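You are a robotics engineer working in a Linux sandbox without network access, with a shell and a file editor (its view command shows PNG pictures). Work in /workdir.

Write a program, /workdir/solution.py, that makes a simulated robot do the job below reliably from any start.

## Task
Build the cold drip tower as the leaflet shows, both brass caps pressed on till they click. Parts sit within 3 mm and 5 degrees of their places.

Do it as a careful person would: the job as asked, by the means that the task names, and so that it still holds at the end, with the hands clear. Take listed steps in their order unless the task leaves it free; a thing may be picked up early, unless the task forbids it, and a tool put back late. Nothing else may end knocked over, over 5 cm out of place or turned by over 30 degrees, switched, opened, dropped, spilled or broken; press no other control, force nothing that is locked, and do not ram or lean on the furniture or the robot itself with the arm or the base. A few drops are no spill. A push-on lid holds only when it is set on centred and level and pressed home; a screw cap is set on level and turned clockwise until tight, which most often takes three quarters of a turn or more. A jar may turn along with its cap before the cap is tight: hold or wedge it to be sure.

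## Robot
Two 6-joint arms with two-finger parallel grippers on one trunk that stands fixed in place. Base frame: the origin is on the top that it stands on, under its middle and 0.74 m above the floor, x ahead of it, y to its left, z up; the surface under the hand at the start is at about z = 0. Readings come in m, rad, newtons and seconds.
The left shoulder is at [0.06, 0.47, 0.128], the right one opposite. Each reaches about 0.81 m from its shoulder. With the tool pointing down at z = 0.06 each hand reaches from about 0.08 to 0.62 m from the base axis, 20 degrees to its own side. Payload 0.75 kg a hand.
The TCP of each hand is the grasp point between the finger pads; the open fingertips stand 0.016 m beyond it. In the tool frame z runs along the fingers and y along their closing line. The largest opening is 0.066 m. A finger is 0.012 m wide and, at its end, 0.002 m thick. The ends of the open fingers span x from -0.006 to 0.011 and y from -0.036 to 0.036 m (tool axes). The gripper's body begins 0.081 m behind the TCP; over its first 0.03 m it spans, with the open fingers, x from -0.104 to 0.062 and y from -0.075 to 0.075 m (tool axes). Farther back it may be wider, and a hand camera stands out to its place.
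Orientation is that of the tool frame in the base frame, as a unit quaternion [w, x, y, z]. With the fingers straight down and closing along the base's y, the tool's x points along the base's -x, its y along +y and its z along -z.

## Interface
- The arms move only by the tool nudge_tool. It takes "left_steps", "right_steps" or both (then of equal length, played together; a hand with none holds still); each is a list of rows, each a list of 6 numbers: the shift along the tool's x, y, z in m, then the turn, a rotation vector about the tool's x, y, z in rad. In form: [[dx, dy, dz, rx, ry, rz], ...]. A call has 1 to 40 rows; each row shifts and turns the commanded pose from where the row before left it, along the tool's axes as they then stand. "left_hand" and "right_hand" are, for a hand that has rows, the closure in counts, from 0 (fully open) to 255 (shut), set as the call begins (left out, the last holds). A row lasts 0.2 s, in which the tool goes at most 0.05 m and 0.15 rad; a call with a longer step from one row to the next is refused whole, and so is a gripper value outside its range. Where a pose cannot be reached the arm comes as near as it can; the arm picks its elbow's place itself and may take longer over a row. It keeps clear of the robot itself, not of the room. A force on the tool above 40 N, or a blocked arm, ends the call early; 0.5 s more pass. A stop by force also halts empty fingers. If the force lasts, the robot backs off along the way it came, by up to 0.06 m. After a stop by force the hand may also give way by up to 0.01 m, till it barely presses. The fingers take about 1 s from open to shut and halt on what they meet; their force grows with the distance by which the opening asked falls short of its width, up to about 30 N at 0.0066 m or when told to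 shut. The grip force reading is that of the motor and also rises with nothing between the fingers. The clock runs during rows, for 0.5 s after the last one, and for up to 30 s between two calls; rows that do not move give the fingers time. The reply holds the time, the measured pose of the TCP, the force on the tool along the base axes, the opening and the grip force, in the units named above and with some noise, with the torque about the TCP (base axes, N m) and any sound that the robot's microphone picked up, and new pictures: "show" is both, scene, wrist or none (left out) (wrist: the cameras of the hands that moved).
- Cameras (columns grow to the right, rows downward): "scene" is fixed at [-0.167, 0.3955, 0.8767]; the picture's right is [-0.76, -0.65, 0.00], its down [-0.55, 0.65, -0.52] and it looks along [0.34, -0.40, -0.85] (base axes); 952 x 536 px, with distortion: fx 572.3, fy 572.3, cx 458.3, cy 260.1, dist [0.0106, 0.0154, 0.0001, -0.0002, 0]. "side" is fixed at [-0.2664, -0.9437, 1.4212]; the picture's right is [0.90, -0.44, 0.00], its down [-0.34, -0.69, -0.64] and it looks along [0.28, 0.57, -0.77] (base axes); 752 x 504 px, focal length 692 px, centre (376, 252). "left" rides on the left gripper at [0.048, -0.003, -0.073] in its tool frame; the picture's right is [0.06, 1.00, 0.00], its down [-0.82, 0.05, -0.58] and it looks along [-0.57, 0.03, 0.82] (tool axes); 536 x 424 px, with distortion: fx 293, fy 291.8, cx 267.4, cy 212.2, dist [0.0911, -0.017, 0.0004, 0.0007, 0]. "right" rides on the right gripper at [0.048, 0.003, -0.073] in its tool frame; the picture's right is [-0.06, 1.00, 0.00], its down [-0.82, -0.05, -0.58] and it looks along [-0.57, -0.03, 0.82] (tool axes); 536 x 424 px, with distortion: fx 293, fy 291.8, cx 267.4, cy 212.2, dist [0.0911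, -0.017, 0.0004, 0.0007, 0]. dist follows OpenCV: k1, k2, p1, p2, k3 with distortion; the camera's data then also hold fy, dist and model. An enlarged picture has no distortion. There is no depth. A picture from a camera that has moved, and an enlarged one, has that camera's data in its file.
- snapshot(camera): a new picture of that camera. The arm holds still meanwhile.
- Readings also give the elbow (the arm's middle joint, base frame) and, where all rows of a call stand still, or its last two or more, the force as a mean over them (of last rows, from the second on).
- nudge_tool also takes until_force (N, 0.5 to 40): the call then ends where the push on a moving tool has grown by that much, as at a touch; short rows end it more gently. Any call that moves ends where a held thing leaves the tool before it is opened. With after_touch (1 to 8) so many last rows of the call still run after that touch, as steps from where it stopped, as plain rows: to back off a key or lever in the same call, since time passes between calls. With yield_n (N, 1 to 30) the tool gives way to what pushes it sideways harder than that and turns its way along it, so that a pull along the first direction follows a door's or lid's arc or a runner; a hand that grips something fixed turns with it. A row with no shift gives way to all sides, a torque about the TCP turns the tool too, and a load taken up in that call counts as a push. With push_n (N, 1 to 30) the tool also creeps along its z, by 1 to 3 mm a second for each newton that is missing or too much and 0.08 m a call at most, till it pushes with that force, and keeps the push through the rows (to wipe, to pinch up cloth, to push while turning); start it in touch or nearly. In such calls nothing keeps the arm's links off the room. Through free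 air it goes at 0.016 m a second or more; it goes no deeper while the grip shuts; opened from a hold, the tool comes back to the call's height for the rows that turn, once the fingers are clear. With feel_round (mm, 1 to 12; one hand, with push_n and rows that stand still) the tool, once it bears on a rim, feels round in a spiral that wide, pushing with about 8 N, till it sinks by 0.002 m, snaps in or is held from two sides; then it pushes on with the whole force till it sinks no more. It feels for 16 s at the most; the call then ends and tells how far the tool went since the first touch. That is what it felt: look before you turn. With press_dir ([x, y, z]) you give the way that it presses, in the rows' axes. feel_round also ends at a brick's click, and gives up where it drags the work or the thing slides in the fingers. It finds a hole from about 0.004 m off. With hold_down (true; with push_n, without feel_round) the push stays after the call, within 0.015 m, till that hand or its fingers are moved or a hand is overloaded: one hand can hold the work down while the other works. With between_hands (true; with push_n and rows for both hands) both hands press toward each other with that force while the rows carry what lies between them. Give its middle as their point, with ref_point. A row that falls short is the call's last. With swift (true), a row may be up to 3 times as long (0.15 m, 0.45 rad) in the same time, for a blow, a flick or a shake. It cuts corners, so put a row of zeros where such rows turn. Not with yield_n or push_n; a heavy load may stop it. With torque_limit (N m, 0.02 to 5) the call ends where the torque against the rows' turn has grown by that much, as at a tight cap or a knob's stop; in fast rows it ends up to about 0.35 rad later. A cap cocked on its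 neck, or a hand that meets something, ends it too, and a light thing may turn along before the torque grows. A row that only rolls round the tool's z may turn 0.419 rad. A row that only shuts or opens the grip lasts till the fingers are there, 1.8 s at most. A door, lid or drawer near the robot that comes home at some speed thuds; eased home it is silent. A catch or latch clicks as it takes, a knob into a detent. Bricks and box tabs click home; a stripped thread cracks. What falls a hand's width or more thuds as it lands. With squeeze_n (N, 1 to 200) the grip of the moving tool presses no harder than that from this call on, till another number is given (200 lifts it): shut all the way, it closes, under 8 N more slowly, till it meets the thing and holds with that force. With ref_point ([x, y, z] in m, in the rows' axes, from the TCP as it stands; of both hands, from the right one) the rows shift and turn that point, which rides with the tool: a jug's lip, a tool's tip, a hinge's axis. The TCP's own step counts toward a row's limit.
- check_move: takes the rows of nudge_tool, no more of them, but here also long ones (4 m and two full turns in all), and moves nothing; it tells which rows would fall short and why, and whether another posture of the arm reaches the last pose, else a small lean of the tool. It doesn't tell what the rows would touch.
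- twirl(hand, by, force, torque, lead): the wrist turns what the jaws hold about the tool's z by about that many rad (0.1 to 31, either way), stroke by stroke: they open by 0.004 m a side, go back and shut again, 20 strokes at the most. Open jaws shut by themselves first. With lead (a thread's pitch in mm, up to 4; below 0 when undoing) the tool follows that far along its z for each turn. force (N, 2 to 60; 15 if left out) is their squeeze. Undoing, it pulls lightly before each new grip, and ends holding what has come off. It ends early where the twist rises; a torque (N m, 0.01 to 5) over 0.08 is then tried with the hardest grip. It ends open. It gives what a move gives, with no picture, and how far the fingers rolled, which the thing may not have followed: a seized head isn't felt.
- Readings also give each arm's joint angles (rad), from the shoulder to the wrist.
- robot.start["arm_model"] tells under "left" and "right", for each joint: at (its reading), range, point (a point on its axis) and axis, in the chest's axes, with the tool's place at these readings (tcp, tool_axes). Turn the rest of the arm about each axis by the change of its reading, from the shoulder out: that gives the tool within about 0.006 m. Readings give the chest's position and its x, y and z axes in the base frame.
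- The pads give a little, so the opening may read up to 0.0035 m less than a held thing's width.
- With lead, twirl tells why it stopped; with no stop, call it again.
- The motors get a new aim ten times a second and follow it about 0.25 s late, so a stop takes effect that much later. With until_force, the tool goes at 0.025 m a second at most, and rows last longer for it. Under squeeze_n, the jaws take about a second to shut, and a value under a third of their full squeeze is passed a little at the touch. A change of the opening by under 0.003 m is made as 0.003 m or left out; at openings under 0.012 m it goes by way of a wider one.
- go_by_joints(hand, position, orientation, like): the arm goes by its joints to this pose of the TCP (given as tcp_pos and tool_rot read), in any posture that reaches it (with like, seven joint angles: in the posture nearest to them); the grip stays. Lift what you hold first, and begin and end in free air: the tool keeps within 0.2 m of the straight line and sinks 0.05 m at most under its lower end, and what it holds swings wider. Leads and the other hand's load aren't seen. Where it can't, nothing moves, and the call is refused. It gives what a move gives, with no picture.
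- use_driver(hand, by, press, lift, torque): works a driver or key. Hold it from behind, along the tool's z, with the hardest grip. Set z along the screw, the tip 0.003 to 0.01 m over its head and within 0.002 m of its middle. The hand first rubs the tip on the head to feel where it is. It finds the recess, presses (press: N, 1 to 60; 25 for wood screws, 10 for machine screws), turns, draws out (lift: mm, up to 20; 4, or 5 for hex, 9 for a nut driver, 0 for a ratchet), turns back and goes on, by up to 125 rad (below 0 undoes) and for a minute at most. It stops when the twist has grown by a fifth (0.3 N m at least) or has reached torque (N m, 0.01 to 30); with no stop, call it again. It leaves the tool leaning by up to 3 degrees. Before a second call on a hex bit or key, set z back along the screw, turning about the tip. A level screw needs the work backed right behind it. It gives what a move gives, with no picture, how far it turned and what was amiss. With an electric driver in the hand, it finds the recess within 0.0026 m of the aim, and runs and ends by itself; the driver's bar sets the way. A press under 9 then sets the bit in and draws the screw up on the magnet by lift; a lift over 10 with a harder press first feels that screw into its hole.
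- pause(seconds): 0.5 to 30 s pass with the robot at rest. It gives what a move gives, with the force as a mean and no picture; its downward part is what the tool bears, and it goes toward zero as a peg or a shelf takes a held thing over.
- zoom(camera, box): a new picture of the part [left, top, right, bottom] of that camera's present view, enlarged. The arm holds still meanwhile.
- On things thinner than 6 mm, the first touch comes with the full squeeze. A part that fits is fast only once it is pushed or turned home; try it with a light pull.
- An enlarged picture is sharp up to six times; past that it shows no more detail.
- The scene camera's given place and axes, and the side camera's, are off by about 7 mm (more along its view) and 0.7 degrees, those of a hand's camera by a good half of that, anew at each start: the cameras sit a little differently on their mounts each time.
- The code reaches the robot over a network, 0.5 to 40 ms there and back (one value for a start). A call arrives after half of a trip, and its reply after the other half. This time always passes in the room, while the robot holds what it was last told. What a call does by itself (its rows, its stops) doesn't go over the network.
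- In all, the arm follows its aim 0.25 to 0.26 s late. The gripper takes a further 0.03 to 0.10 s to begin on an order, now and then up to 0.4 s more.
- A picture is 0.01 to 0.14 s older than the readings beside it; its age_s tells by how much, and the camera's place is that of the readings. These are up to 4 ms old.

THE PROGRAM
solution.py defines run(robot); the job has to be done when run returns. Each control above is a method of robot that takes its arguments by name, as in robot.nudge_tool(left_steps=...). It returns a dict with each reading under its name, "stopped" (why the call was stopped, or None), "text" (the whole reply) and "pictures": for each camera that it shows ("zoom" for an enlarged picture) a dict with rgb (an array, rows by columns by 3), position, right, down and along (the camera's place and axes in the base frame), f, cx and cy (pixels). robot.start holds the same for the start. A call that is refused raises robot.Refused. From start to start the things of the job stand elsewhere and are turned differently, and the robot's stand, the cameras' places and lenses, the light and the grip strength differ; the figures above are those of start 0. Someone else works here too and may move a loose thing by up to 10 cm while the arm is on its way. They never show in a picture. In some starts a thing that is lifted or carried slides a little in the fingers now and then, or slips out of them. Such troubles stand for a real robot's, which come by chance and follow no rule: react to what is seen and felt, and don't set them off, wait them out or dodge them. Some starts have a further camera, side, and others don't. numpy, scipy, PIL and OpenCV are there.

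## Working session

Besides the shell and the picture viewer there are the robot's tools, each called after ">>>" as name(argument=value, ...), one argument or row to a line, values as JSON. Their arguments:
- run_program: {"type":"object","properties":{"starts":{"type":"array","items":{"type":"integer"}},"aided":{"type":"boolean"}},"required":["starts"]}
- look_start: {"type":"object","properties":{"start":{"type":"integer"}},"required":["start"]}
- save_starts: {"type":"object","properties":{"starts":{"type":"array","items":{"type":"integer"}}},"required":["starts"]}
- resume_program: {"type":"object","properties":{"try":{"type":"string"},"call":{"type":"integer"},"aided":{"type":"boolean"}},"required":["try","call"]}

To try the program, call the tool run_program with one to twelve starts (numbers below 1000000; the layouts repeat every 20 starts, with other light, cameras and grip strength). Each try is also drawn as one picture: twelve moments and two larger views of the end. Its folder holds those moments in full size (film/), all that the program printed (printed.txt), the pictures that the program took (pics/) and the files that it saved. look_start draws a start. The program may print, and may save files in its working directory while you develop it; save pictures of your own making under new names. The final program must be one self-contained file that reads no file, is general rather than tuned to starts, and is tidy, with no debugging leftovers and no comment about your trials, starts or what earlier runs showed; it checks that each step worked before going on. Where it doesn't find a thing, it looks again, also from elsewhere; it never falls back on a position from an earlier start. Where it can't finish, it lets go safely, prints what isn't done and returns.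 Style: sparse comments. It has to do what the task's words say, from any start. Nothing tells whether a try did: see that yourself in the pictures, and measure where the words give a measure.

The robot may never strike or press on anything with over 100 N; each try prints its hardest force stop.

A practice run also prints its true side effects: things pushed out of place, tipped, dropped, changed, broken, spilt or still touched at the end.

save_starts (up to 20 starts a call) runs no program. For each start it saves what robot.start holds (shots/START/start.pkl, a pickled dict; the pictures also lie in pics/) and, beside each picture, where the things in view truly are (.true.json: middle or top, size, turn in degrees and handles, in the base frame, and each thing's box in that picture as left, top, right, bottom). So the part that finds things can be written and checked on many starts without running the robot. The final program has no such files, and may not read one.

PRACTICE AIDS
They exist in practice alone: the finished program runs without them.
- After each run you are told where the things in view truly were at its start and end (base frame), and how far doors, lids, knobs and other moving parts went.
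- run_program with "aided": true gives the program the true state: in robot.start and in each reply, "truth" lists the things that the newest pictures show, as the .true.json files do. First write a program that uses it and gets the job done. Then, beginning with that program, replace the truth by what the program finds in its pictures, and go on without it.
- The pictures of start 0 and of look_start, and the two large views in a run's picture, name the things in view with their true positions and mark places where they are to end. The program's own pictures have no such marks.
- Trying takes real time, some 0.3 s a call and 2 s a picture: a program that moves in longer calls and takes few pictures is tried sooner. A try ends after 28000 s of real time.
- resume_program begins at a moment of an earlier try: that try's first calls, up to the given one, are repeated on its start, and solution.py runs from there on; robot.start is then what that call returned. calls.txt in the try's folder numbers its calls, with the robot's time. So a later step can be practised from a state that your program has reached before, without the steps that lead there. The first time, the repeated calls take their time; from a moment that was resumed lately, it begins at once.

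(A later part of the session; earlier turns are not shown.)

```bash
cd /workdir; cat dev/m2*.py
```

```text
# Shapes, given in mm from the middle of the underside

class Shape:
    """Turned and boxy solids with the edges that a camera sees of them."""

    def __init__(self, clear=False):
        self.clear = clear
        self.rings, self.walls, self.lines, self.rods, self.slabs = [], [], [], [], []
        self.radius = self.height = 0

    def turned(self, profile, x=0, bore=0, floor=0, socket=0):
        profile, x, bore, floor = np.array(profile) * MM, x * MM, bore * MM, floor * MM
        self.rings += [(x, r, z) for r, z in profile]
        for (r0, z0), (r1, z1) in zip(profile, profile[1:]):
            if z1 > z0:
                self.rods.append((x, min(r0, r1), z0, z1, 1))
            if z1 > z0 + 3 * MM:
                self.walls.append((x, r0, z0, r1, z1))
        top = profile[-1, 1]
        self.rings += [(x, socket * MM, 0)] * bool(socket)
        if bore:
            self.rings += [(x, bore, floor), (x, bore, top)]
            self.rods.append((x, bore, floor, top, -1))
        self.radius, self.height = max(self.radius, abs(x) + profile[:, 0].max()), max(self.height, top)
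        return self

    def slab(self, hx, hy, z0, z1, holes=()):
        hx, hy, z0, z1 = np.array([hx, hy, z0, z1]) * MM
        self.slabs.append((np.array([-hx, -hy, z0]), np.array([hx, hy, z1])))
        corners = [(hx, hy), (-hx, hy), (-hx, -hy), (hx, -hy)]
        for a, b in zip(corners, corners[1:] + corners[:1]):
            edges = [(a + (z0,), b + (z0,)), (a + (z1,), b + (z1,)), (a + (z0,), a + (z1,))]
            self.lines += [e for e in edges if e not in self.lines]
        for x, r in np.array(holes).reshape(-1, 2) * MM:
            self.rings += [(x, r, z0), (x, r, z1)]
            self.rods.append((x, r, z0, z1, -1))
        self.radius, self.height = max(self.radius, np.hypot(hx, hy)), max(self.height, z1)
        return self

    @property
    def middle(self):
        return UP * self.height / 2

    @property
    def bulk(self):
        return np.hypot(self.radius, self.height / 2)

    def skin(self):
        """Points along the edges and walls, and up the axis."""
        points = [self.outline(np.array(eye), 6 * MM)[0] for eye in ([9, 0, 0], [0, 9, 0])]
        return np.concatenate(points + [np.linspace([0, 0, 0], self.middle, 5)])

    def outline(self, eye, step):
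        """Points on the edges as seen from eye, their directions and the number of their edge."""
        segments = list(self.lines)
        for x, r0, z0, r1, z1 in self.walls:
            d, r = np.hypot(eye[0] - x, eye[1]), r0 + (r1 - r0) * (eye[2] - z0) / (z1 - z0)
            if abs(r) < 0.97 * d:
                for a in np.arctan2(eye[1], eye[0] - x) + np.array([1, -1]) * np.arccos(r / d):
                    c, s = np.cos(a), np.sin(a)
                    segments.append(((x + r0 * c, r0 * s, z0), (x + r1 * c, r1 * s, z1)))
        rings, segments = np.reshape(self.rings, (-1, 3)), np.reshape(segments, (-1, 2, 3))
        spans = segments[:, 1] - segments[:, 0]
        counts = np.r_[np.maximum(2 * np.pi * rings[:, 1] // step, 6), norm(spans, axis=1) // step + 1].astype(int)
        edge = np.repeat(np.arange(len(counts)), counts)
        t = (np.arange(len(edge)) - (np.cumsum(counts) - counts)[edge] + 0.5) / counts[edge]
        curved = edge < len(rings)
        (x, r, z), a, k = rings[edge[curved]].T, 2 * np.pi * t[curved], edge[~curved] - len(rings)
        points = np.r_[np.c_[x + r * np.cos(a), r * np.sin(a), z], segments[k, 0] + t[~curved, None] * spans[k]]
        return points, np.r_[np.c_[-np.sin(a), np.cos(a), 0 * a], spans[k] / norm(spans[k], axis=1)[:, None]], edge

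    def hides(self, eye, X):
        ray = np.where(abs(X - eye) < 1e-9, 1e-9, X - eye)
        inside, skin = np.zeros(len(X)), 0.15 * MM
        for low, high in self.slabs:
            a, b = (low + skin - eye) / ray, (high - skin - eye) / ray
            inside += np.maximum(0, np.maximum(a, b).min(1).clip(0, 1) - np.minimum(a, b).max(1).clip(0, 1))
        if self.rods:
            x, r, z0, z1, sign = np.array(self.rods).T[..., None]
            flat = ray[:, 0] ** 2 + ray[:, 1] ** 2
            mid = -(ray[:, 0] * (eye[0] - x) + ray[:, 1] * eye[1]) / flat
            half = np.sqrt(np.maximum(0, mid ** 2 - ((eye[0] - x) ** 2 + eye[1] ** 2 - (r - sign * skin) ** 2) / flat))
            a, b = (z0 + sign * skin - eye[2]) / ray[:, 2], (z1 - sign * skin - eye[2]) / ray[:, 2]
            enter, leave = np.maximum(np.minimum(a, b), mid - half), np.minimum(np.maximum(a, b), mid + half)
            inside += (sign * np.maximum(0, leave.clip(0, 1) - enter.clip(0, 1))).sum(0)
        return inside * norm(ray, axis=1) > 0.4 * MM

    def distance(self, X):
        """Distance of points from the solid, with its holes filled."""
        d = np.full(X.shape[:-1], 1.0)
        for low, high in self.slabs:
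            out = np.maximum(low - X, X - high)
            d = np.minimum(d, norm(np.maximum(out, 0), axis=-1) + np.minimum(out.max(-1), 0))
        for x, r, z0, z1, sign in self.rods:
            if sign > 0:
                a, b = np.hypot(X[..., 0] - x, X[..., 1]) - r, np.maximum(z0 - X[..., 2], X[..., 2] - z1)
                d = np.minimum(d, np.hypot(np.maximum(a, 0), np.maximum(b, 0)) + np.minimum(np.maximum(a, b), 0))
        return d


def pin(z, length):
    return [(4, z), (4, z + length - 1.8), (2.2, z + length)]


def lid(radius, plug, hole):
    return Shape().turned([(plug, 0), (plug, 6), (radius, 6), (radius, 12.5), (radius - 1.5, 14)], bore=hole)


SHAPES = {
    'base': Shape().slab(100, 50, 0, 12).slab(100, 50, 12, 18, [(0, 28.75)])
                   .turned(pin(18, 15), 72).turned(pin(18, 15), -72),
    'deck': Shape().slab(88, 28, 0, 10, [(0, 18.7), (72, 4.6), (-72, 4.6)]),
    'dark post': Shape().turned([(11, 0), (11, 84)] + pin(84, 23), socket=4.6),
    'pale post': Shape().turned([(11, 0), (11, 70)] + pin(70, 23), socket=4.6),
    'white lid': lid(23, 18, 7),
    'black lid': lid(24, 20.5, 5.5),
    'blue lid': lid(29, 25, 8),
    'cap': Shape().turned([(10, 0), (10, 16), (5, 22)], socket=4.6),
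    'plunger': Shape().turned([(20.5, 0), (20.5, 3)] + pin(3, 51)),
    'needle': Shape().turned([(3.5, 0), (3.5, 8), (12, 8), (12, 12), (3, 12), (3, 68), (6.5, 68), (6.5, 80.2), (4.7, 82)]),
    'carafe': Shape(True).turned([(28, 0), (28, 42), (22, 53), (22, 60)]),
    'chamber': Shape().turned([(18, 0), (18, 10), (24, 10), (24, 54)]),
    'glass': Shape(True).turned([(18, 0), (18, 10), (21, 10), (29, 22), (29, 60)]),
    'board': Shape().slab(134, 125, 0, 10),
    'leaflet': Shape().slab(148.5, 210, 0, 1),
}
OPEN = 66 * MM
BODY = np.array([(x, y, -98, 23) for x in (-12, 12) for y in (-56, -28, 0, 28, 56)]
                + [(-82, 0, -104, 29), (-50, 0, -112, 23), (42, 0, -92, 24), (0, 0, -135, 40), (0, 0, -170, 40)]) * MM


def finger(opening, sign, back):
    """Corners of a finger's cross sections, at these distances behind its tip."""
    back = np.array(back)[:, None, None]
    corners = np.array([[8.5, 1.9, 16], [8.5, 0, 16], [-1.4, 0, 16], [-1.4, 1.9, 16]]) * MM + [0, opening / 2, 0]
    flare = np.array([[0.2, 0.44, 0], [0.2, 0.1, 0], [-0.37, 0.1, 0], [-0.37, 0.44, 0]])
    return (corners + np.minimum(back, 0.065) * flare - back * UP) * [1, sign, 1]


def arm_balls(frames):
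    """Middles and radii of balls that cover an arm and the body of its hand."""
    shoulder_at, elbow, wrist = [frames[j][..., None, :3, 3] for j in (1, 2, 4)]
    t = np.linspace(0, 1, 7)[:, None]
    middles = [apply(frames[-1], BODY[:, :3]), wrist + t * (elbow - wrist), elbow + t[1:3] * (shoulder_at - elbow)]
    return np.concatenate(middles, -2), np.r_[BODY[:, 3], np.full(9, 0.042)]


def finger_edges(opening):
    shape = Shape()
    for sign in (1, -1):
        tip, near, far = finger(opening, sign, [0, 2 * MM, 48 * MM])
        shape.lines += [(near[0], far[0]), (near[2], far[2]), (tip[1], tip[2])]
    shape.radius = 0.1
    return shape


def mount(side):
    axes = np.c_[[-0.06 * side, 1, 0.001], [-0.817, -0.049 * side, -0.575], [-0.574, -0.035 * side, 0.818]]
    return pose([0.048, 0.003 * side, -0.073], Rotation.from_matrix(axes).as_matrix())


# Pictures

OPPONENT = np.array([[0.33, 0.34, 0.33], [1.5, -1.5, 0], [0.5, 0.5, -1]], np.float32)
DIRECTIONS = 8
# Brightness, redness and blueness against the table top: mean and spread
TINTS = {
    'table': ([0.05, -0.005, -0.02], [0.3, 0.013, 0.04]), 'board': ([-0.21, 0.055, -0.02], [0.3, 0.017, 0.055]),
    'base': ([-0.55, 0.23, 0.03], [0.35, 0.04, 0.08]), 'deck': ([-0.7, 0.24, 0.01], [0.3, 0.035, 0.07]),
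    'dark post': ([-1.28, 0.12, -0.03], [0.3, 0.05, 0.11]), 'pale post': ([-0.85, 0.035, -0.19], [0.35, 0.03, 0.11]),
    'white lid': ([0.35, 0.01, 0.16], [0.17, 0.015, 0.03]), 'black lid': ([-0.75, 0.02, 0.33], [0.35, 0.02, 0.06]),
    'blue lid': ([-0.37, -0.12, 0.56], [0.5, 0.08, 0.13]), 'plunger': ([-0.1, 0.03, 0.23], [0.55, 0.02, 0.07]),
    'cap': ([-1.05, -0.13, -0.72], [0.45, 0.1, 0.25]), 'needle': ([-1.0, -0.12, -0.7], [0.55, 0.09, 0.27]),
    'carafe': ([-0.33, 0.01, 0.1], [0.18, 0.024, 0.055]), 'chamber': ([-0.74, 0.09, -0.24], [0.2, 0.03, 0.12]),
    'glass': ([-0.31, -0.09, 0.19], [0.23, 0.045, 0.08]),
}


class View:
    """A hand camera's picture, with the stance of both arms when it was taken."""

    def __init__(self, hand, picture, stance):
        self.hand, self.stance = hand, stance
        self.f, self.centre = picture['f'], np.array([picture['cx'], picture['cy']])
        self.rgb = np.ascontiguousarray(picture['rgb'])
        self.size = np.array(self.rgb.shape[1::-1])
        whole = np.ones(self.rgb.shape[:2], np.uint8)
        if 'dist' in picture:
            K, square = [np.array([[self.f, 0, picture['cx']], [0, fy, picture['cy']], [0, 0, 1]])
                         for fy in (picture['fy'], self.f)]
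            maps = cv2.initUndistortRectifyMap(K, np.array(picture['dist'], float), None, square,
                                               tuple(self.size), cv2.CV_32FC1)
            self.rgb, whole = cv2.remap(self.rgb, *maps, cv2.INTER_CUBIC), cv2.remap(whole, *maps, cv2.INTER_NEAREST)
        self.whole = cv2.erode(whole, np.ones((9, 9), np.uint8), borderType=cv2.BORDER_CONSTANT, borderValue=0) > 0
        self.free, self.depth = self.whole, self.whole * np.uint8(255)
        image = cv2.GaussianBlur(self.rgb.astype(np.float32), (0, 0), 0.8) @ OPPONENT.T
        self.slope = (4 * np.dstack([cv2.Sobel(image, -1, 1, 0), cv2.Sobel(image, -1, 0, 1)])).astype(np.int16)
        self.light = (cv2.GaussianBlur(image[..., 0], (0, 0), 3) / 1.2 + 20).astype(np.uint8)
        self.evidence = self.tint = None

    def project(self, X):
        return X[..., :2] / np.maximum(X[..., 2:], 5 * MM) * self.f + self.centre

    def index(self, u, step=1):
        i = (u + 0.5).astype(np.int32)
        return i[..., 1].clip(0, self.size[1] - 1) // step, i[..., 0].clip(0, self.size[0] - 1) // step

    def blank(self, solids):
        """Notes how near the robot is in each pixel, given points of its convex pieces in camera axes."""
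        depth = np.full(self.whole.shape, 255, np.uint8)
        for corners in sorted((c[c[:, 2] > 8 * MM] for c in solids), key=lambda c: -c[:, 2].sum() / (len(c) + 1e-9)):
            if len(corners) > 2:
                hull = cv2.convexHull(self.project(corners).round().astype(np.int32))
                cv2.fillConvexPoly(depth, hull, min(int(corners[:, 2].mean() / (4 * MM)), 254))
        self.depth = cv2.erode(depth, np.ones((9, 9), np.uint8)) * self.whole
        self.free = self.depth == 255

    def likeness(self, kind, white):
        """How much more each pixel has this kind's colour than that of the wood; half size."""
        if self.tint is None:
            small = cv2.resize(self.rgb, tuple((self.size + 1) // 2), interpolation=cv2.INTER_AREA)
            mix = np.array([[1 / 3, 1 / 3, 1 / 3], [1, -1.4, 0.4], [-0.05, -1.05, 0.95]])
            self.tint = (np.log(small / white + 0.06) @ mix.T).astype(np.float32)
        density = {}
        for name in {kind, 'table', 'board'}:
            mean, sd = np.float32(TINTS[name])
            density[name] = (1 + ((self.tint - mean) ** 2) @ sd ** -2 / 6) ** -4.5
        return density[kind] / (sum(density.values()) + 0.01)

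    def peaks(self, u, n, reach):
        """Offsets and strengths of the three clearest edges across each outline point."""
        s, t = np.arange(-reach - 0.5, reach + 0.6, 0.5), n[:, ::-1] * [1, -1]
        line = u[:, None] + s[:, None] * n[:, None]
        g = sum(cv2.remap(self.slope, (line + k * t[:, None]).astype(np.float32), None, cv2.INTER_LINEAR) / 96
                for k in (-1.5, 0, 1.5))
        across, along = [norm(g[..., :3] * d[:, None, :1] + g[..., 3:] * d[:, None, 1:], axis=-1) for d in (n, t)]
        a, b, c = across[:, :-2], across[:, 1:-1], across[:, 2:]
        peak = (b > a) & (b >= c)
        offset = s[1:-1] + peak * 0.25 * (a - c) / np.minimum(a - 2 * b + c, -1e-6)
        strength = peak * np.maximum(b - 1.5 * along[:, 1:-1], 0) / self.light[self.index(u)][:, None]
        best = np.argsort(-strength, axis=1)[:, :3]
        return np.take_along_axis(offset, best, 1), np.take_along_axis(strength, best, 1)

    def edge_maps(self):
        """How much an edge of each direction stands out near each pixel: roughly and closely."""
        if self.evidence is None:
            g = self.slope.astype(np.float32)
            xx, xy, yy = [cv2.GaussianBlur((a * b).sum(-1), (0, 0), 0.8) / (32.0 * self.light) ** 2
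                          for a, b in ((g[..., :3], g[..., :3]), (g[..., :3], g[..., 3:]), (g[..., 3:], g[..., 3:]))]
            rough, close, half = [], [], tuple((self.size + 1) // 2)
            for angle in np.arange(DIRECTIONS) * 2 * np.pi / DIRECTIONS:
                lean = (xx - yy) / 2 * np.float32(np.cos(angle)) + xy * np.float32(np.sin(angle))
                e = np.maximum(np.sqrt(abs((xx + yy) / 2 + lean)) - np.sqrt(abs((xx + yy) / 2 - lean)), 0)
                e = self.whole * e / (e + 0.03)
                small = cv2.resize(e, half, interpolation=cv2.INTER_AREA)
                wide = cv2.GaussianBlur(cv2.dilate(small, np.ones((3, 3), np.uint8)), (0, 0), 1.2)
                rough.append(wide - cv2.blur(wide, (15, 15)))
                close.append(e - cv2.resize(cv2.blur(small, (9, 9)), tuple(self.size)))
            self.evidence = [(127 * np.array(m)).astype(np.int8) for m in (rough, close)]
        return self.evidence


class Sight:
    """The outline of a thing as one view should show it."""

    def __init__(self, view, camera, thing, scene, spacing=5):
        self.view, self.thing, self.camera, self.pose = view, thing, camera, scene[thing]
        shape, seen = thing.shape, inv(camera) @ self.pose
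        eye, middle = inv(seen)[:3, 3], apply(seen, shape.middle)
        self.range = norm(middle)
        X, D, edge = shape.outline(eye, spacing * max(self.range, 0.06) / view.f)
        Xc = apply(seen, X)
        pixel = view.index(view.project(Xc))
        keep = view.depth[pixel] * (4 * MM) > Xc[:, 2] + 12 * MM
        if thing.parent == view.hand:
            between = abs(apply(thing.origin, X)[:, 1]) < view.stance[view.hand].opening / 2 + MM
            keep |= view.whole[pixel] & between
        keep &= Xc[:, 2] > 0.02
        for other, T in scene.items():
            if keep.any() and not other.shape.clear and other.kind != 'fingers':
                c = apply(inv(camera) @ T, other.shape.middle)
                t = np.clip(c @ middle / self.range ** 2, 0, 1)
                if norm(c - t * middle) < other.shape.bulk + shape.bulk:
                    back = inv(T)
                    keep[keep] = ~other.shape.hides(apply(back, camera[:3, 3]), apply(back @ self.pose, X[keep]))
        self.X, self.edge, Xc = X[keep], edge[keep], Xc[keep]
        self.u = view.project(Xc)
        t = view.project(Xc + 1e-4 * D[keep] @ seen[:3, :3].T) - self.u
        self.n = t[:, ::-1] * [-1, 1] / (norm(t, axis=1, keepdims=True) + 1e-12)
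        g = np.c_[self.n, -(self.n * Xc[:, :2]).sum(1) / Xc[:, 2]] / Xc[:, 2:] * view.f @ seen[:3, :3]
        self.J = np.c_[g, np.cross(self.X, g)]
        self.A, self.support = np.eye(6), 0

    def measure(self, reach):
        self.offsets, strength = self.view.peaks(self.u, self.n, reach)
        self.weights = strength ** 2 / (strength ** 2 + 0.025 ** 2)

    def pull(self, moved, blur):
        """Normal equations for the thing's twist. Each edge may be off as a whole."""
        error = self.offsets - (self.J @ moved)[:, None]
        p = self.weights * np.exp(-0.5 * (error / blur) ** 2)
        self.support = p.max(1).mean()
        p = p / (p.sum(1, keepdims=True) + 0.15) / (0.3 + 0.5 * blur ** 2)
        A = np.c_[self.J, (p * error).sum(1) / (p.sum(1) + 1e-9)]
        weighted, edges = A * p.sum(1)[:, None], self.edge == np.unique(self.edge)[:, None]
        sums, bias = edges @ weighted, 0.25 ** 2 + (0.15 * MM * self.view.f / self.range) ** 2
        N = A.T @ weighted - sums.T @ (sums / (edges @ p.sum(1) + 1 / bias)[:, None])
        return N[:6, :6], N[:6, 6]

    def rate(self, moves, level, count):
        """Mean edge evidence along the outline, for each of these twists of the thing."""
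        k = np.linspace(0, len(self.X) - 1, min(count, len(self.X))).astype(int)
        direction = np.round(np.arctan2(*self.n[k].T[::-1]) * DIRECTIONS / np.pi).astype(int) % DIRECTIONS
        rows, columns = self.view.index(self.moved(moves, self.X[k]), 2 - level)
        return self.view.edge_maps()[level][direction, rows, columns].mean(1) / 127

    def moved(self, moves, X):
        M = inv(self.camera) @ self.pose @ twist(moves)
        return self.view.project(apply(M.astype(np.float32), X.astype(np.float32)))


def search(sights, P, rng, tries=200, rounds=4, rate=Sight.rate):
    """The change of the unknowns, within P, that lays the outlines on the pictures best, and its rating."""
    if not sights:
        return np.zeros(len(P)), 0
    weights = np.sqrt([len(s.X) for s in sights])
    weights, count = weights / weights.sum(), int(np.clip(300 / len(sights), 30, 120))
    G = np.vstack([np.linalg.qr(s.J, 'r') @ s.A * np.sqrt(w / len(s.X)) for w, s in zip(weights, sights)])
    values, vectors = np.linalg.eigh(G @ P @ G.T)
    pixels = np.sqrt(np.maximum(values[-9:], 1e-3))
    basis = P @ G.T @ vectors[:, -9:] / pixels
    z = rng.normal(size=(2 * tries, len(pixels))) * rng.uniform(0.3, 1.3, (2 * tries, 1))
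    z[0] = 0
    for k in range(rounds):
        rating = weights @ [rate(s, z @ (s.A @ basis).T, int(k >= rounds / 2), count) for s in sights]
        order = np.argsort(0.002 * (z ** 2).sum(1) - rating)
        top = z[order[:max(24 >> k, 4)]]
        z = top[np.arange(tries) % len(top)]
        stride = 0.4 * (1 + pixels[-1] * 0.7 ** k) ** rng.uniform(size=(tries, 1))
        z[len(top):] += (rng.normal(size=z.shape) / np.hypot(2, pixels / stride))[len(top):]
    return basis @ top[0], rating[order[0]]


# What is known of the arms and the things, as one Gaussian

class Thing:
    """Its pose is a small twist away from origin, on its parent: a thing, a hand's name or None."""

    def __init__(self, kind, shape=None):
        self.kind, self.shape = kind, shape or SHAPES[kind]
        self.parent, self.origin = None, np.eye(4)


class Stance:
    def __init__(self, q, opening, key):
        self.q, self.opening, self.key = q, opening, key


def spread(shift, turn):
    return np.diag(np.r_[np.broadcast_to(shift, 3) * MM, np.radians(np.broadcast_to(turn, 3))] ** 2)


LOCAL = spread(0.4, 0.07)
STAGES = (5, 2.2), (3, 1.2), (2, 0.8)


class Belief:
    def __init__(self):
        self.span, self.things = {}, []
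        self.x, self.prior, self.P = np.zeros(0), np.zeros(0), np.zeros((0, 0))
        self.rng = np.random.default_rng(0)
        for hand in SIDE:
            sd = np.tile(np.repeat([0.7 * MM, 0.0012], 3), (6, 1))
            sd[0] = np.repeat([4 * MM, 0.007], 3)
            sd[range(6), np.add(AXES, 3)] = [0.01, 0.01, 0.01, 0.04, 0.04, 0.04]
            self.put((hand, 'links'), np.diag(np.r_[sd.ravel(), 0.008, 0.008, 0.008] ** 2))
            self.put((hand, 'mount'), spread([3, 3, 5], 0.3))
            self.put(hand, LOCAL)

    def put(self, key, cov):
        """Adds a group of unknowns, or begins anew with it."""
        if key not in self.span:
            self.span[key] = np.arange(len(cov)) + len(self.x)
            self.x, self.prior, self.P = [np.pad(a, (0, len(cov))) for a in (self.x, self.prior, self.P)]
        i = self.span[key]
        self.x[i] = self.prior[i] = self.P[i] = self.P[:, i] = 0
        self.P[np.ix_(i, i)] = cov

    def drop(self, key):
        keep = np.ones(len(self.x), bool)
        keep[self.span.pop(key)] = False
        self.x, self.prior, self.P = self.x[keep], self.prior[keep], self.P[np.ix_(keep, keep)]
        self.span = {k: np.cumsum(keep)[i] - 1 for k, i in self.span.items()}

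    def loosen(self, key, cov, keep=1.0):
        i = self.span[key]
        self.x[i] *= keep
        self.prior[i] *= keep
        self.P[i] *= keep
        self.P[:, i] *= keep
        self.P[np.ix_(i, i)] += cov

    def set(self, thing, origin, cov, parent=None):
        thing.origin, thing.parent = origin, parent
        self.put(thing, cov)
        if thing not in self.things:
            self.things.append(thing)

    def forget(self, thing):
        self.things.remove(thing)
        self.drop(thing)

    def corrected(self, key, T, W):
        T, W = T @ twist(self.x[self.span[key]]), W.copy()
        W[:, self.span[key]] = adjoint(T)
        return T, W

    def chain(self, hand, q):
        """True frames of the joints and the tool at these readings, and the loads that bend the links."""
        side, x = SIDE[hand], self.x[self.span[hand, 'links']]
        ideal, errors = links(side, q), twist(x[:36].reshape(6, 6))
        T, frames, loads = np.eye(4), [], []
        for j, axis in enumerate(AXES):
            step = inv(ideal[j - 1]) @ ideal[j] if j else ideal[0]
            frames.append(T @ pose(step[..., :3, 3]) @ errors[j])
            T = frames[j] @ pose(R=step[..., :3, :3])
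            if j in (2, 3, 4):
                lever, hinge = ideal[5 if j > 2 else 2][..., :3, 2], ideal[j][..., :3, axis]
                loads.append(lever[..., 0] * hinge[..., 1] - lever[..., 1] * hinge[..., 0])
                T = T @ pose(R=about(axis, x[34 + j] * loads[-1]))
        return frames + [T @ flange(side)], loads

    def tool(self, hand, q):
        return self.chain(hand, q)[0][-1] @ twist(self.x[self.span[hand]])

    def solve(self, hand, T):
        """The readings at which the tool truly has these poses."""
        side, x = SIDE[hand], self.x[self.span[hand, 'links']]
        offsets = x[:36].reshape(6, 6)[range(6), np.add(AXES, 3)] * np.where(np.equal(AXES, 2), side, 1)
        q = inverse(side, T) - offsets
        for _ in range(3):
            q = inverse(side, forward(side, q + offsets) @ inv(self.tool(hand, q)) @ T) - offsets
        return q

    def posed(self, hand, stance):
        """True pose of the tool, and how it moves with each unknown."""
        (frames, loads), i = self.chain(hand, stance.q), self.span[hand, 'links']
        W = np.zeros((6, len(self.x)))
        W[:, i[:36]] = np.hstack([adjoint(T) for T in frames[:6]])
        W[:, i[36:]] = W[:, i[[6 * j + 3 + AXES[j] for j in (2, 3, 4)]]] * loads
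        return self.corrected(stance.key, frames[-1], W)

    def frames(self, view):
        """Poses of the view's camera and of all things at its time, each with its derivatives."""
        found = {hand: self.posed(hand, s) for hand, s in view.stance.items()}
        found[None] = np.eye(4), np.zeros((6, len(self.x)))
        for thing in sorted(self.things, key=lambda t: isinstance(t.parent, Thing)):
            T, W = found[thing.parent]
            found[thing] = self.corrected(thing, T @ thing.origin, W)
        T, W = found[view.hand]
        return self.corrected((view.hand, 'mount'), T @ mount(SIDE[view.hand]), W), found

    def where(self, thing):
        """Pose of a thing in the base frame, or in the tool's if it is held."""
        T = thing.origin @ twist(self.x[self.span[thing]])
        return self.where(thing.parent) @ T if isinstance(thing.parent, Thing) else T

    def cover(self, view):
        camera, solids = self.frames(view)[0][0], []
        ball = apply(pose(R=about(2, np.arange(8) * np.pi / 4)), np.array([1.0, 0, 0]))
        for hand, stance in view.stance.items():
            frames = [inv(camera) @ T for T in self.chain(hand, stance.q)[0]]
            for sign in (1, -1):
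                cuts = apply(frames[-1], finger(stance.opening, sign, np.linspace(0, 0.1, 11)))
                solids += list(np.concatenate([cuts[:-1], cuts[1:]], 1))
            if hand != view.hand:
                solids += [middle + 1.15 * radius * ball for middle, radius in zip(*arm_balls(frames))]
        view.blank(solids)

    def sights(self, views, things, spacing=5, least=12):
        result = []
        for view in views:
            (camera, W), found = self.frames(view)
            scene = {thing: found[thing][0] for thing in self.things}
            for thing in things:
                c = apply(inv(camera) @ scene[thing], thing.shape.middle)
                margin = view.size / 2 + view.f * thing.shape.bulk / max(c[2] - thing.shape.bulk, 0.01)
                if norm(c) < 0.65 and (abs(view.project(c) - view.size / 2) < margin).all():
                    sight = Sight(view, camera, thing, scene, spacing)
                    sight.A = adjoint(inv(sight.pose)) @ (found[thing][1] - W)
                    result += [sight] * (len(sight.X) >= least)
        return result

    def shake(self, sights, P, **effort):
        move, rating = search(sights, P, self.rng, **effort)
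        self.x = self.x + move
        return rating

    def fit(self, views, things, stages=STAGES):
        """Fits everything to the edges in these views; returns the covariance and the sights."""
        P, sights = self.P, []
        for reach, blur in stages:
            sights, start = self.sights(views, things), self.x
            for sight in sights:
                sight.measure(reach)
            for _ in range(3 * bool(sights)):
                pulls = [s.pull(s.A @ (self.x - start), blur) for s in sights]
                trust = np.clip([(s.support - 0.15) / 0.15 for s in sights], 0, 1)
                A = np.vstack([s.A for s in sights])
                H = A.T @ np.vstack([w * N @ s.A for w, s, (N, _) in zip(trust, sights, pulls)])
                g = A.T @ np.concatenate([w * b for w, (_, b) in zip(trust, pulls)])
                P = np.linalg.solve(np.eye(len(g)) + self.P @ H, self.P)
                self.x = self.prior + P @ (g + H @ (self.x - self.prior))
        return (P + P.T) / 2, sights

    def accept(self, P):
        self.prior, self.P = self.x.copy(), P
```

```bash
cd /workdir; cat dev/m3.py dev/m4.py
```

```text
# Finding the things

CLEARNESS = {'carafe': 0.12, 'pale post': 0.18, 'board': 0.17, 'base': 0.17, 'deck': 0.22, 'glass': 0.22,
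             'dark post': 0.24, 'chamber': 0.26, 'needle': 0.29}
CELL = 6 * MM
FIELD = np.arange(0.0, 0.56, CELL), np.arange(-0.6, 0.6, CELL), np.array([6, 16, 28, 42, 58, 76, 96]) * MM


def rests(shape):
    """The ways in which a shape may rest, with its middle over the origin."""
    if shape.slabs:
        turns = list(about(2, np.arange(12) * np.pi / 12))
    else:
        turns = [np.eye(3), about(0, np.pi)]
        if shape.height > shape.radius:
            turns += list(about(2, np.arange(10) * np.pi / 5) @ about(1, np.pi / 2))
    poses = [pose(-R @ shape.middle, R) for R in turns]
    return [shifted(T, UP * (5 * MM - apply(T, shape.skin)[:, 2].min())) for T in poses]


def votes(shape, maps, voxels):
    """For each way to rest, how well the colours fit the shape at each place on the table."""
    total = sum(likeness[pixel] * weight for likeness, (pixel, weight) in zip(maps, voxels))
    volume = (total / (sum(weight for _, weight in voxels) + 0.3)).reshape([len(axis) for axis in FIELD])
    near = np.arange(-np.ceil(shape.bulk / CELL) - 3, np.ceil(shape.bulk / CELL) + 4) * CELL
    heat = []
    for T in rests(shape):
        d = shape.distance(apply(inv(T), grid(near, near, FIELD[2]))).reshape(len(near), len(near), -1)
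        inside, around = d < 3 * MM, (d > 8 * MM) & (d < 20 * MM) & (d < 3 * MM).any((0, 1))
        kernel = (inside / inside.sum() - 0.7 * around / around.sum()).astype(np.float32)
        heat.append(sum(cv2.filter2D(volume[..., k], -1, kernel[..., k], borderType=cv2.BORDER_CONSTANT)
                        for k in np.flatnonzero(inside.any((0, 1)))))
    return np.array(heat)


class World(Belief):
    def __init__(self):
        super().__init__()
        self.white = {}

    def calibrate(self, hand, views):
        """Takes the table's colour and the camera's place on the hand from its own pictures."""
        first = views[0]
        rgb = np.sort([view.rgb for view in views], axis=0)[-3]
        still = View(hand, dict(rgb=rgb, f=first.f, cx=first.centre[0], cy=first.centre[1]), first.stance)
        still.whole, still.depth = first.whole, first.depth
        fingers = Thing('fingers', finger_edges(first.stance[hand].opening))
        self.set(fingers, np.eye(4), spread(0.05, 0.05), hand)
        self.shake(self.sights([still], [fingers]), self.P, tries=1500, rounds=6)
        self.accept(self.fit([still], [fingers])[0])
        self.forget(fingers)
        for view in views:
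            self.cover(view)
        pixels = np.concatenate([view.rgb[::6, ::6][view.free[::6, ::6]] for view in views]).astype(float)
        pixels = pixels[np.argsort(pixels.sum(1))]
        self.white[hand] = np.median(pixels[len(pixels) // 2:len(pixels) * 9 // 10], axis=0)

    def register(self, base, views):
        """Finds the base and the arms' errors together, first by colour and then by edges."""
        spots = grid(np.arange(-120, 121, 16), np.arange(-72, 73, 16), [18]) * MM
        inside = (abs(spots[:, :2]) < [0.1, 0.05]).all(1) & (norm(spots[:, :2], axis=1) > 0.027)
        weights = np.where(inside, 1 / inside.sum(), -1 / (~inside).sum())
        maps = {v: cv2.GaussianBlur((v.likeness('base', self.white[v.hand]) - 0.5) * v.free[::2, ::2], (0, 0), 2)
                for v in views}

        def patch(sight, moves, *_):
            return maps[sight.view][sight.view.index(sight.moved(moves, spots), 2)] @ weights

        found = []
        for yaw in (0, np.pi / 2):
            self.x = self.prior.copy()
            self.set(base, pose([0.27, 0, 0], about(2, yaw)), spread([70, 70, 0], [0, 0, 35]))
            rating = self.shake(self.sights(views, [base], 12, 5), self.P, tries=400, rounds=8, rate=patch)
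            found.append((rating, self.x.copy(), self.where(base)))
        _, self.x, T = max(found, key=lambda f: f[0])
        self.set(base, T, spread([20, 20, 0], [0, 0, 8]))
        self.shake(self.sights(views, [base], 12, 5), self.P / 4, rounds=6, rate=patch)
        self.shake(self.sights(views, [base]), self.P / 16, tries=300, rounds=6)
        P, sights = self.fit(views, [base], ((8, 3.5),) + STAGES)
        if len(sights) < 4 or np.percentile([s.support for s in sights], 25) < 0.45:
            self.x = self.prior.copy()
            return False
        self.accept(P)
        return True

    def voxels(self, views):
        points, result = grid(*FIELD).astype(np.float32), []
        for view in views:
            X = apply(inv(self.frames(view)[0][0]).astype(np.float32), points)
            u = view.project(X)
            weight = (view.free[view.index(u)] & (X[:, 2] > 0.03)) / (1 + ((X * X).sum(1) / 0.1) ** 2)
            result.append((tuple(i.astype(np.int16) for i in view.index(u, 2)), weight))
        return result

    def match(self, thing, T, stages, cov, rounds=2, **effort):
        """Refines a guess at a thing's pose by its edges, with the rest held; rates it by edges and colour."""
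        for k in range(rounds):
            sights = [Sight(view, camera, thing, {**scene, thing: T}) for view, camera, scene, _ in stages]
            sights = sorted((s for s in sights if len(s.X) >= 10), key=lambda s: -len(s.X))[:7]
            move, rating = search(sights, cov / 6 ** k, self.rng, **effort)
            T = T @ twist(move)
        inner, colours = apply(T, 0.88 * thing.shape.skin + 0.12 * thing.shape.middle), [[0]]
        for view, camera, _, likeness in stages:
            u = view.project(apply(inv(camera), inner))
            colours.append(likeness[view.index(u[view.free[view.index(u)]], 2)])
        rating *= np.concatenate(colours).mean() * (0.8 if T[2, 2] < -0.7 else 1) * (len(sights) > 1)
        return rating / CLEARNESS.get(thing.kind, 0.33), T

    def air(self, thing, T):
        """Distance of the thing from the nearest other one or the table; below zero where it reaches in."""
        gaps = [apply(T, thing.shape.skin)[:, 2].min()]
        for other in self.things:
            if other.parent not in SIDE and other is not thing:
                between = inv(self.where(other)) @ T
                gaps += [other.shape.distance(apply(between, thing.shape.skin)).min(),
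                         thing.shape.distance(apply(inv(between), other.shape.skin)).min()]
        return min(gaps)

    def find(self, thing, views, voxels):
        """Looks for a thing all over the table; returns how well it was seen, about 1 for well."""
        shape, maps = thing.shape, [view.likeness(thing.kind, self.white[view.hand]) for view in views]
        stages = [(view, camera, {t: found[t][0] for t in self.things}, likeness)
                  for view, likeness in zip(views, maps) for (camera, _), found in [self.frames(view)]]
        heat = votes(shape, maps, voxels)
        cells = grid(*FIELD[:2], [0]).reshape(*heat.shape[1:], 3)
        for other in self.things:
            if other.kind in (thing.kind, 'leaflet'):
                heat[:, other.shape.distance(apply(inv(self.where(other)), cells + UP * 0.02)) < 15 * MM] = 0
        cov, best = spread([6, 6, 5], [3, 3, 8] if shape.slabs else [12, 12, 0]), (0, None)
        flip = pose(2 * shape.middle, about(0, np.pi))
        for _ in range(5):
            spot = cells[np.unravel_index(heat.max(0).argmax(), heat.shape[1:])]
            close = norm(cells - spot, axis=-1) < 0.6 * shape.bulk + CELL
            nearest = sorted(stages, key=lambda s: norm(s[1][:3, 3] - spot))
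            nearest = [s for s in nearest if s[0].whole[s[0].index(s[0].project(apply(inv(s[1]), spot)))]][:9]
            ranks = heat[:, close].max(1)
            guesses = [self.match(thing, shifted(T, cells[close][k]), nearest[:6], cov, 1, tries=100)
                       for T, rank, k in zip(rests(shape), ranks, heat[:, close].argmax(1))
                       if rank > max(0.7 * ranks.max(), 0.05)]
            guesses = [T for _, T in sorted(guesses, key=lambda g: -g[0])[:2]]
            for T in guesses + [T @ flip for T in guesses[:not shape.slabs]]:
                rating, T = self.match(thing, T, nearest, cov / 2, 3)
                rating *= np.interp(abs(self.air(thing, T)), [3 * MM, 10 * MM], [1, 0])
                if DEBUG: print('   ', thing.kind, spot[:2] * 1e3, round(ranks.max(), 2), round(rating, 2), T[2, 2].round(2))
                best = max(best, (rating, T), key=lambda b: b[0])
            if best[0] > 0.75:
                break
            heat[:, close] = 0
        if best[0] < 0.45:
            return 0
        self.set(thing, best[1], spread([3, 3, 3], [4, 4, 2 if shape.slabs else 0]))
        return best[0]


DEBUG = False


# Planning

# Width, heights of the fingertips on the part, and how far behind the tips it is held, in mm
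GRIPS = {
    'carafe': (56, (20, 28), 9), 'chamber': (48, (24, 34), 9), 'glass': (58, (30, 40), 9),
    'white lid': (46, (5,), 4), 'black lid': (48, (6.3,), 4), 'blue lid': (58, (6.3,), 4),
    'dark post': (22, (52, 66), 8), 'pale post': (22, (40, 52), 8), 'deck': (56, (2,), 4),
    'plunger': (8, (43.5,), 5), 'needle': (13, (68,), 5), 'cap': (20, (4,), 6),
}
TILTS = np.array([-0.25, 0, 0.25, 0.5, 0.7, 0.9, 1.05, 1.2])
LOWEST = np.array([-1.1, -1.75, 0.3, -2.9, 0.25, -2.9])
HIGHEST = np.array([1.31, 1.17, 2.9, 2.9, 1.9, 2.9])
BACK, RISE = 70 * MM, 40 * MM
FIXTURES = [(Shape().turned([(110, 0), (110, 25), (78, 25), (78, 190)]), pose(shoulder(side) * [1, 1, 0]))
            for side in (-1, 1)]
FIXTURES += [(Shape().turned([(65, 0), (65, 90)]), pose()),
             (Shape().turned([(42, 0), (42, 700)]), pose(R=about(1, -0.2)))]


def grips(kind):
    """Poses of the tool on a part, each with a cost."""
    _, heights, depth = GRIPS[kind]
    tilt, height, shift = grid(TILTS, heights, (0, -14, 14, -26, 26) if kind == 'deck' else (0,)).T
    pad = np.c_[3.5 + 3 * np.sin(tilt), 0 * tilt, np.full(len(tilt), 16 - depth)] * MM
    G = pointing(np.outer(shift * MM, [1, 0, 0]), 0, tilt) @ pose(-pad)
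    tips = apply(G, finger(0, 1, [0])[0])[..., 2].min(1)
    return shifted(G, np.outer(height * MM - tips, UP)), 0.8 * (tilt - 0.5) ** 2 + abs(shift) / 25


def spins(thing, T):
    """The poses in which the thing looks just as it does in T."""
    if thing.shape.slabs:
        return T @ pose(R=about(2, np.array([0, np.pi])))
    return T @ pose(R=about(2, np.arctan2(T[2, 1], T[2, 0]) + np.arange(24) * np.pi / 12))


def gaping(kind):
    return min(GRIPS[kind][0] * MM + 16 * MM, OPEN)


def backed(T, distances):
    return T[..., None, :, :] @ pose(-np.outer(distances, UP))


def raised(T, heights):
    return pose(np.outer(heights, UP)) @ T[..., None, :, :]


def strain(q):
    """Cost of postures near the limits or with a twisted forearm; infinite beyond them."""
    edge = np.minimum(q - LOWEST, HIGHEST - q)
    cost = (np.maximum(0, 1 - edge / [0.1, 0.1, 0.45, 0.3, 0.4, 0.3]) ** 2).sum(-1)
    return np.where((edge >= 0).all(-1), 1.5 * cost + 0.12 * q[..., 3] ** 2 + 0.04 * q[..., 5] ** 2, np.inf)


class Planner(World):
    def balls(self, hand, q, opening, load=None):
        """Balls that cover the arm, the fingers and a load, given as a thing and its pose in the hand."""
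        frames, back = self.chain(hand, q)[0], np.array([0, 5, 11, 19, 29, 41, 54, 68, 82]) * MM
        cuts = np.concatenate([finger(opening, sign, back) for sign in (1, -1)])
        local = np.concatenate([cuts, (cuts[:, :1] + cuts[:, 3:]) / 2], 1).reshape(-1, 3)
        radii = np.repeat(np.tile(0.1 * back, 2), 5)
        if load:
            skin = load[0].shape.skin
            skin = apply(load[1], skin[np.linspace(0, len(skin) - 1, min(len(skin), 90)).astype(int)])
            local, radii = np.r_[local, skin], np.r_[radii, np.full(len(skin), 2 * MM)]
        middles, sizes = arm_balls(frames)
        return np.concatenate([apply(frames[-1], local), middles], -2), np.r_[radii, sizes + 4 * MM]

    def room(self, middles, radii, skip=None, others=None):
        """Free space round each ball, up to 40 mm; others are the balls of the other arm."""
        points, radii = middles.reshape(-1, 3), np.broadcast_to(radii, middles.shape[:-1]).ravel()
        d = np.minimum(np.minimum(points[:, 2], 0.66 - points[:, 0]) - radii, 0.04)
        solids = [(t.shape, self.where(t)) for t in self.things if t.parent not in SIDE and t is not skip]
        for shape, T in solids + FIXTURES:
            middle = apply(T, shape.middle)
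            near = np.flatnonzero((points[:, 2] - radii < apply(T, shape.skin)[:, 2].max() + 0.04)
                                  & (abs(points[:, 1] - middle[1]) < shape.bulk + 0.09))
            d[near] = np.minimum(d[near], shape.distance(apply(inv(T), points[near])) - radii[near])
        if others is not None:
            for middle, radius in zip(*others):
                d = np.minimum(d, norm(points - middle, axis=1) - radii - radius - 15 * MM)
        return d.reshape(middles.shape[:-1])

    def toll(self, hand, T, opening, load=None, skip=None, others=None):
        """Cost of each series of tool poses; infinite where the arm cannot follow it freely."""
        q = self.solve(hand, T)
        cost = strain(q).max(-1)
        cost[~(abs(np.diff(q, axis=-2)).max((-1, -2), initial=0) < 0.7)] = np.inf
        good = np.isfinite(cost)
        if good.any():
            d = self.room(*self.balls(hand, q[good], opening, load), skip, others).min(-2)
            tight = np.maximum(0, 1 - d / (14 * MM)) ** 2
            cost[good] += np.where(d.min(-1) > -0.6 * MM, 0.08 * tight.sum(-1) + 2 * tight[:, -24:].max(-1), np.inf)
        return cost

    def pick_toll(self, hand, thing, T):
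        toll = self.toll(hand, backed(T, [0, BACK / 4, BACK / 2, BACK]), gaping(thing.kind))
        good = np.isfinite(toll)
        toll[good] += self.toll(hand, raised(T[good], [RISE / 2, RISE, 1.5 * RISE]), GRIPS[thing.kind][0] * MM, skip=thing)
        return toll / 2 + 3 * T[..., 2, 1] ** 2

    def place_toll(self, hand, thing, T, entry):
        width = GRIPS[thing.kind][0] * MM
        toll = self.toll(hand, raised(T, np.linspace(0, entry + RISE, 4)), width, skip=thing)
        good = np.isfinite(toll)
        toll[good] += self.toll(hand, backed(T[good], [0, BACK / 3, BACK]), min(width + 12 * MM, OPEN), skip=thing)
        return toll / 2

    def grasp(self, hand, thing, seats, entry):
        """The cheapest way to take the thing so that it can be set down in one of these seats."""
        G, cost = grips(thing.kind)
        picks = spins(thing, self.where(thing))[:, None] @ G
        pick = self.pick_toll(hand, thing, picks)
        good = np.isfinite(pick).any(0)
        places = np.concatenate([spins(thing, seat) for seat in seats])[:, None] @ G[good]
        cost[~good] = np.inf
        cost[good] += pick[:, good].min(0) + self.place_toll(hand, thing, places, entry).min(0, initial=np.inf)
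        best = cost.argmin()
        return cost[best], inv(self.where(thing)) @ picks[pick[:, best].argmin(), best]

    def lookout(self, hand, target, worker):
        """Joint angles from which this hand's camera watches the target; worker holds the other arm's balls."""
        heading, tilt, reach = grid(np.arange(24) * np.pi / 12, (0.1, 0.35, 0.6, 0.85), (0.17, 0.22, 0.28)).T
        camera = mount(SIDE[hand])
        T = pointing(target, heading, tilt) @ pose(-apply(camera, np.outer(reach, [0, -0.25, 0.97])))
        eye = (T @ camera)[:, :3, 3]
        ray = (eye - target) / reach[:, None]
        cost = self.toll(hand, T[:, None], OPEN, others=worker[:2])
        line = target + ray[:, None] * np.linspace(0.045, 0.16, 9)[:, None]
        blocked = np.maximum(0, 1 - self.room(line, 0, others=(worker[0], worker[1] - 15 * MM)).min(1) / 0.022)
        across = ray[:, :2] @ worker[2][:2] / norm(ray[:, :2], axis=1) / norm(worker[2][:2])
        cost += 3 * blocked + 2.5 * (across + 0.35) ** 2 + 10 * reach + 4 * (ray[:, 2] - 0.55) ** 2
        return self.solve(hand, T[cost.argmin()]) if np.isfinite(cost.min()) else None

    def route(self, hand, start, goal, opening, load, others):
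        """A free way through joint space, as a list of postures, or None."""
        def clear(q):
            return self.room(*self.balls(hand, q, opening, load), others=others)

        ends = np.array([start, goal])
        lifts = self.solve(hand, raised(self.tool(hand, ends), [0.04, 0.09, 0.16])).reshape(-1, 6)
        mixed = start + (goal - start) * self.rng.uniform(size=(40, 1)) + self.rng.normal(0, 0.25, (40, 6))
        mixed[:, 1] -= self.rng.uniform(0, 0.7, 40)
        nodes = np.r_[lifts, [rest_posture(hand)], mixed]
        nodes = nodes[np.isfinite(strain(nodes))]
        nodes = np.r_[ends, nodes[clear(nodes).min(-1) > 0.022]]
        spots, given = self.balls(hand, nodes, opening)[0][:, ::12], clear(ends)
        lengths = norm(spots[:, None] - spots, axis=-1).max(-1) + 0.08 * norm(nodes[:, None] - nodes, axis=-1) + 0.03
        passed = set()
        for _ in range(150):
            before, way = dijkstra(lengths, indices=1, return_predecessors=True)[1], [0]
            if before[0] < 0:
                return None
            while way[-1] != 1:
                way.append(before[way[-1]])
            for a, b in zip(way, way[1:]):
                if (a, b) not in passed:
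                    t = np.linspace(0, 1, int(lengths[a, b] / 0.015) + 2)[:, None]
                    need = np.full((len(t), given.shape[1]), 0.02)
                    for end, along in ((a, t), (b, 1 - t)):
                        need = np.minimum(need, given[end] - 3 * MM + 0.15 * along * lengths[a, b]) if end < 2 else need
                    if (clear(nodes[a] + t * (nodes[b] - nodes[a])) < need).any():
                        lengths[a, b] = lengths[b, a] = 0
                        break
                    passed.add((a, b))
            else:
                return nodes[way]
        return None


def rest_posture(hand):
    side = SIDE[hand]
    return inverse(side, pointing([0.26, -0.33 * side, 0.26], 0.6 * side, 0.1))
```

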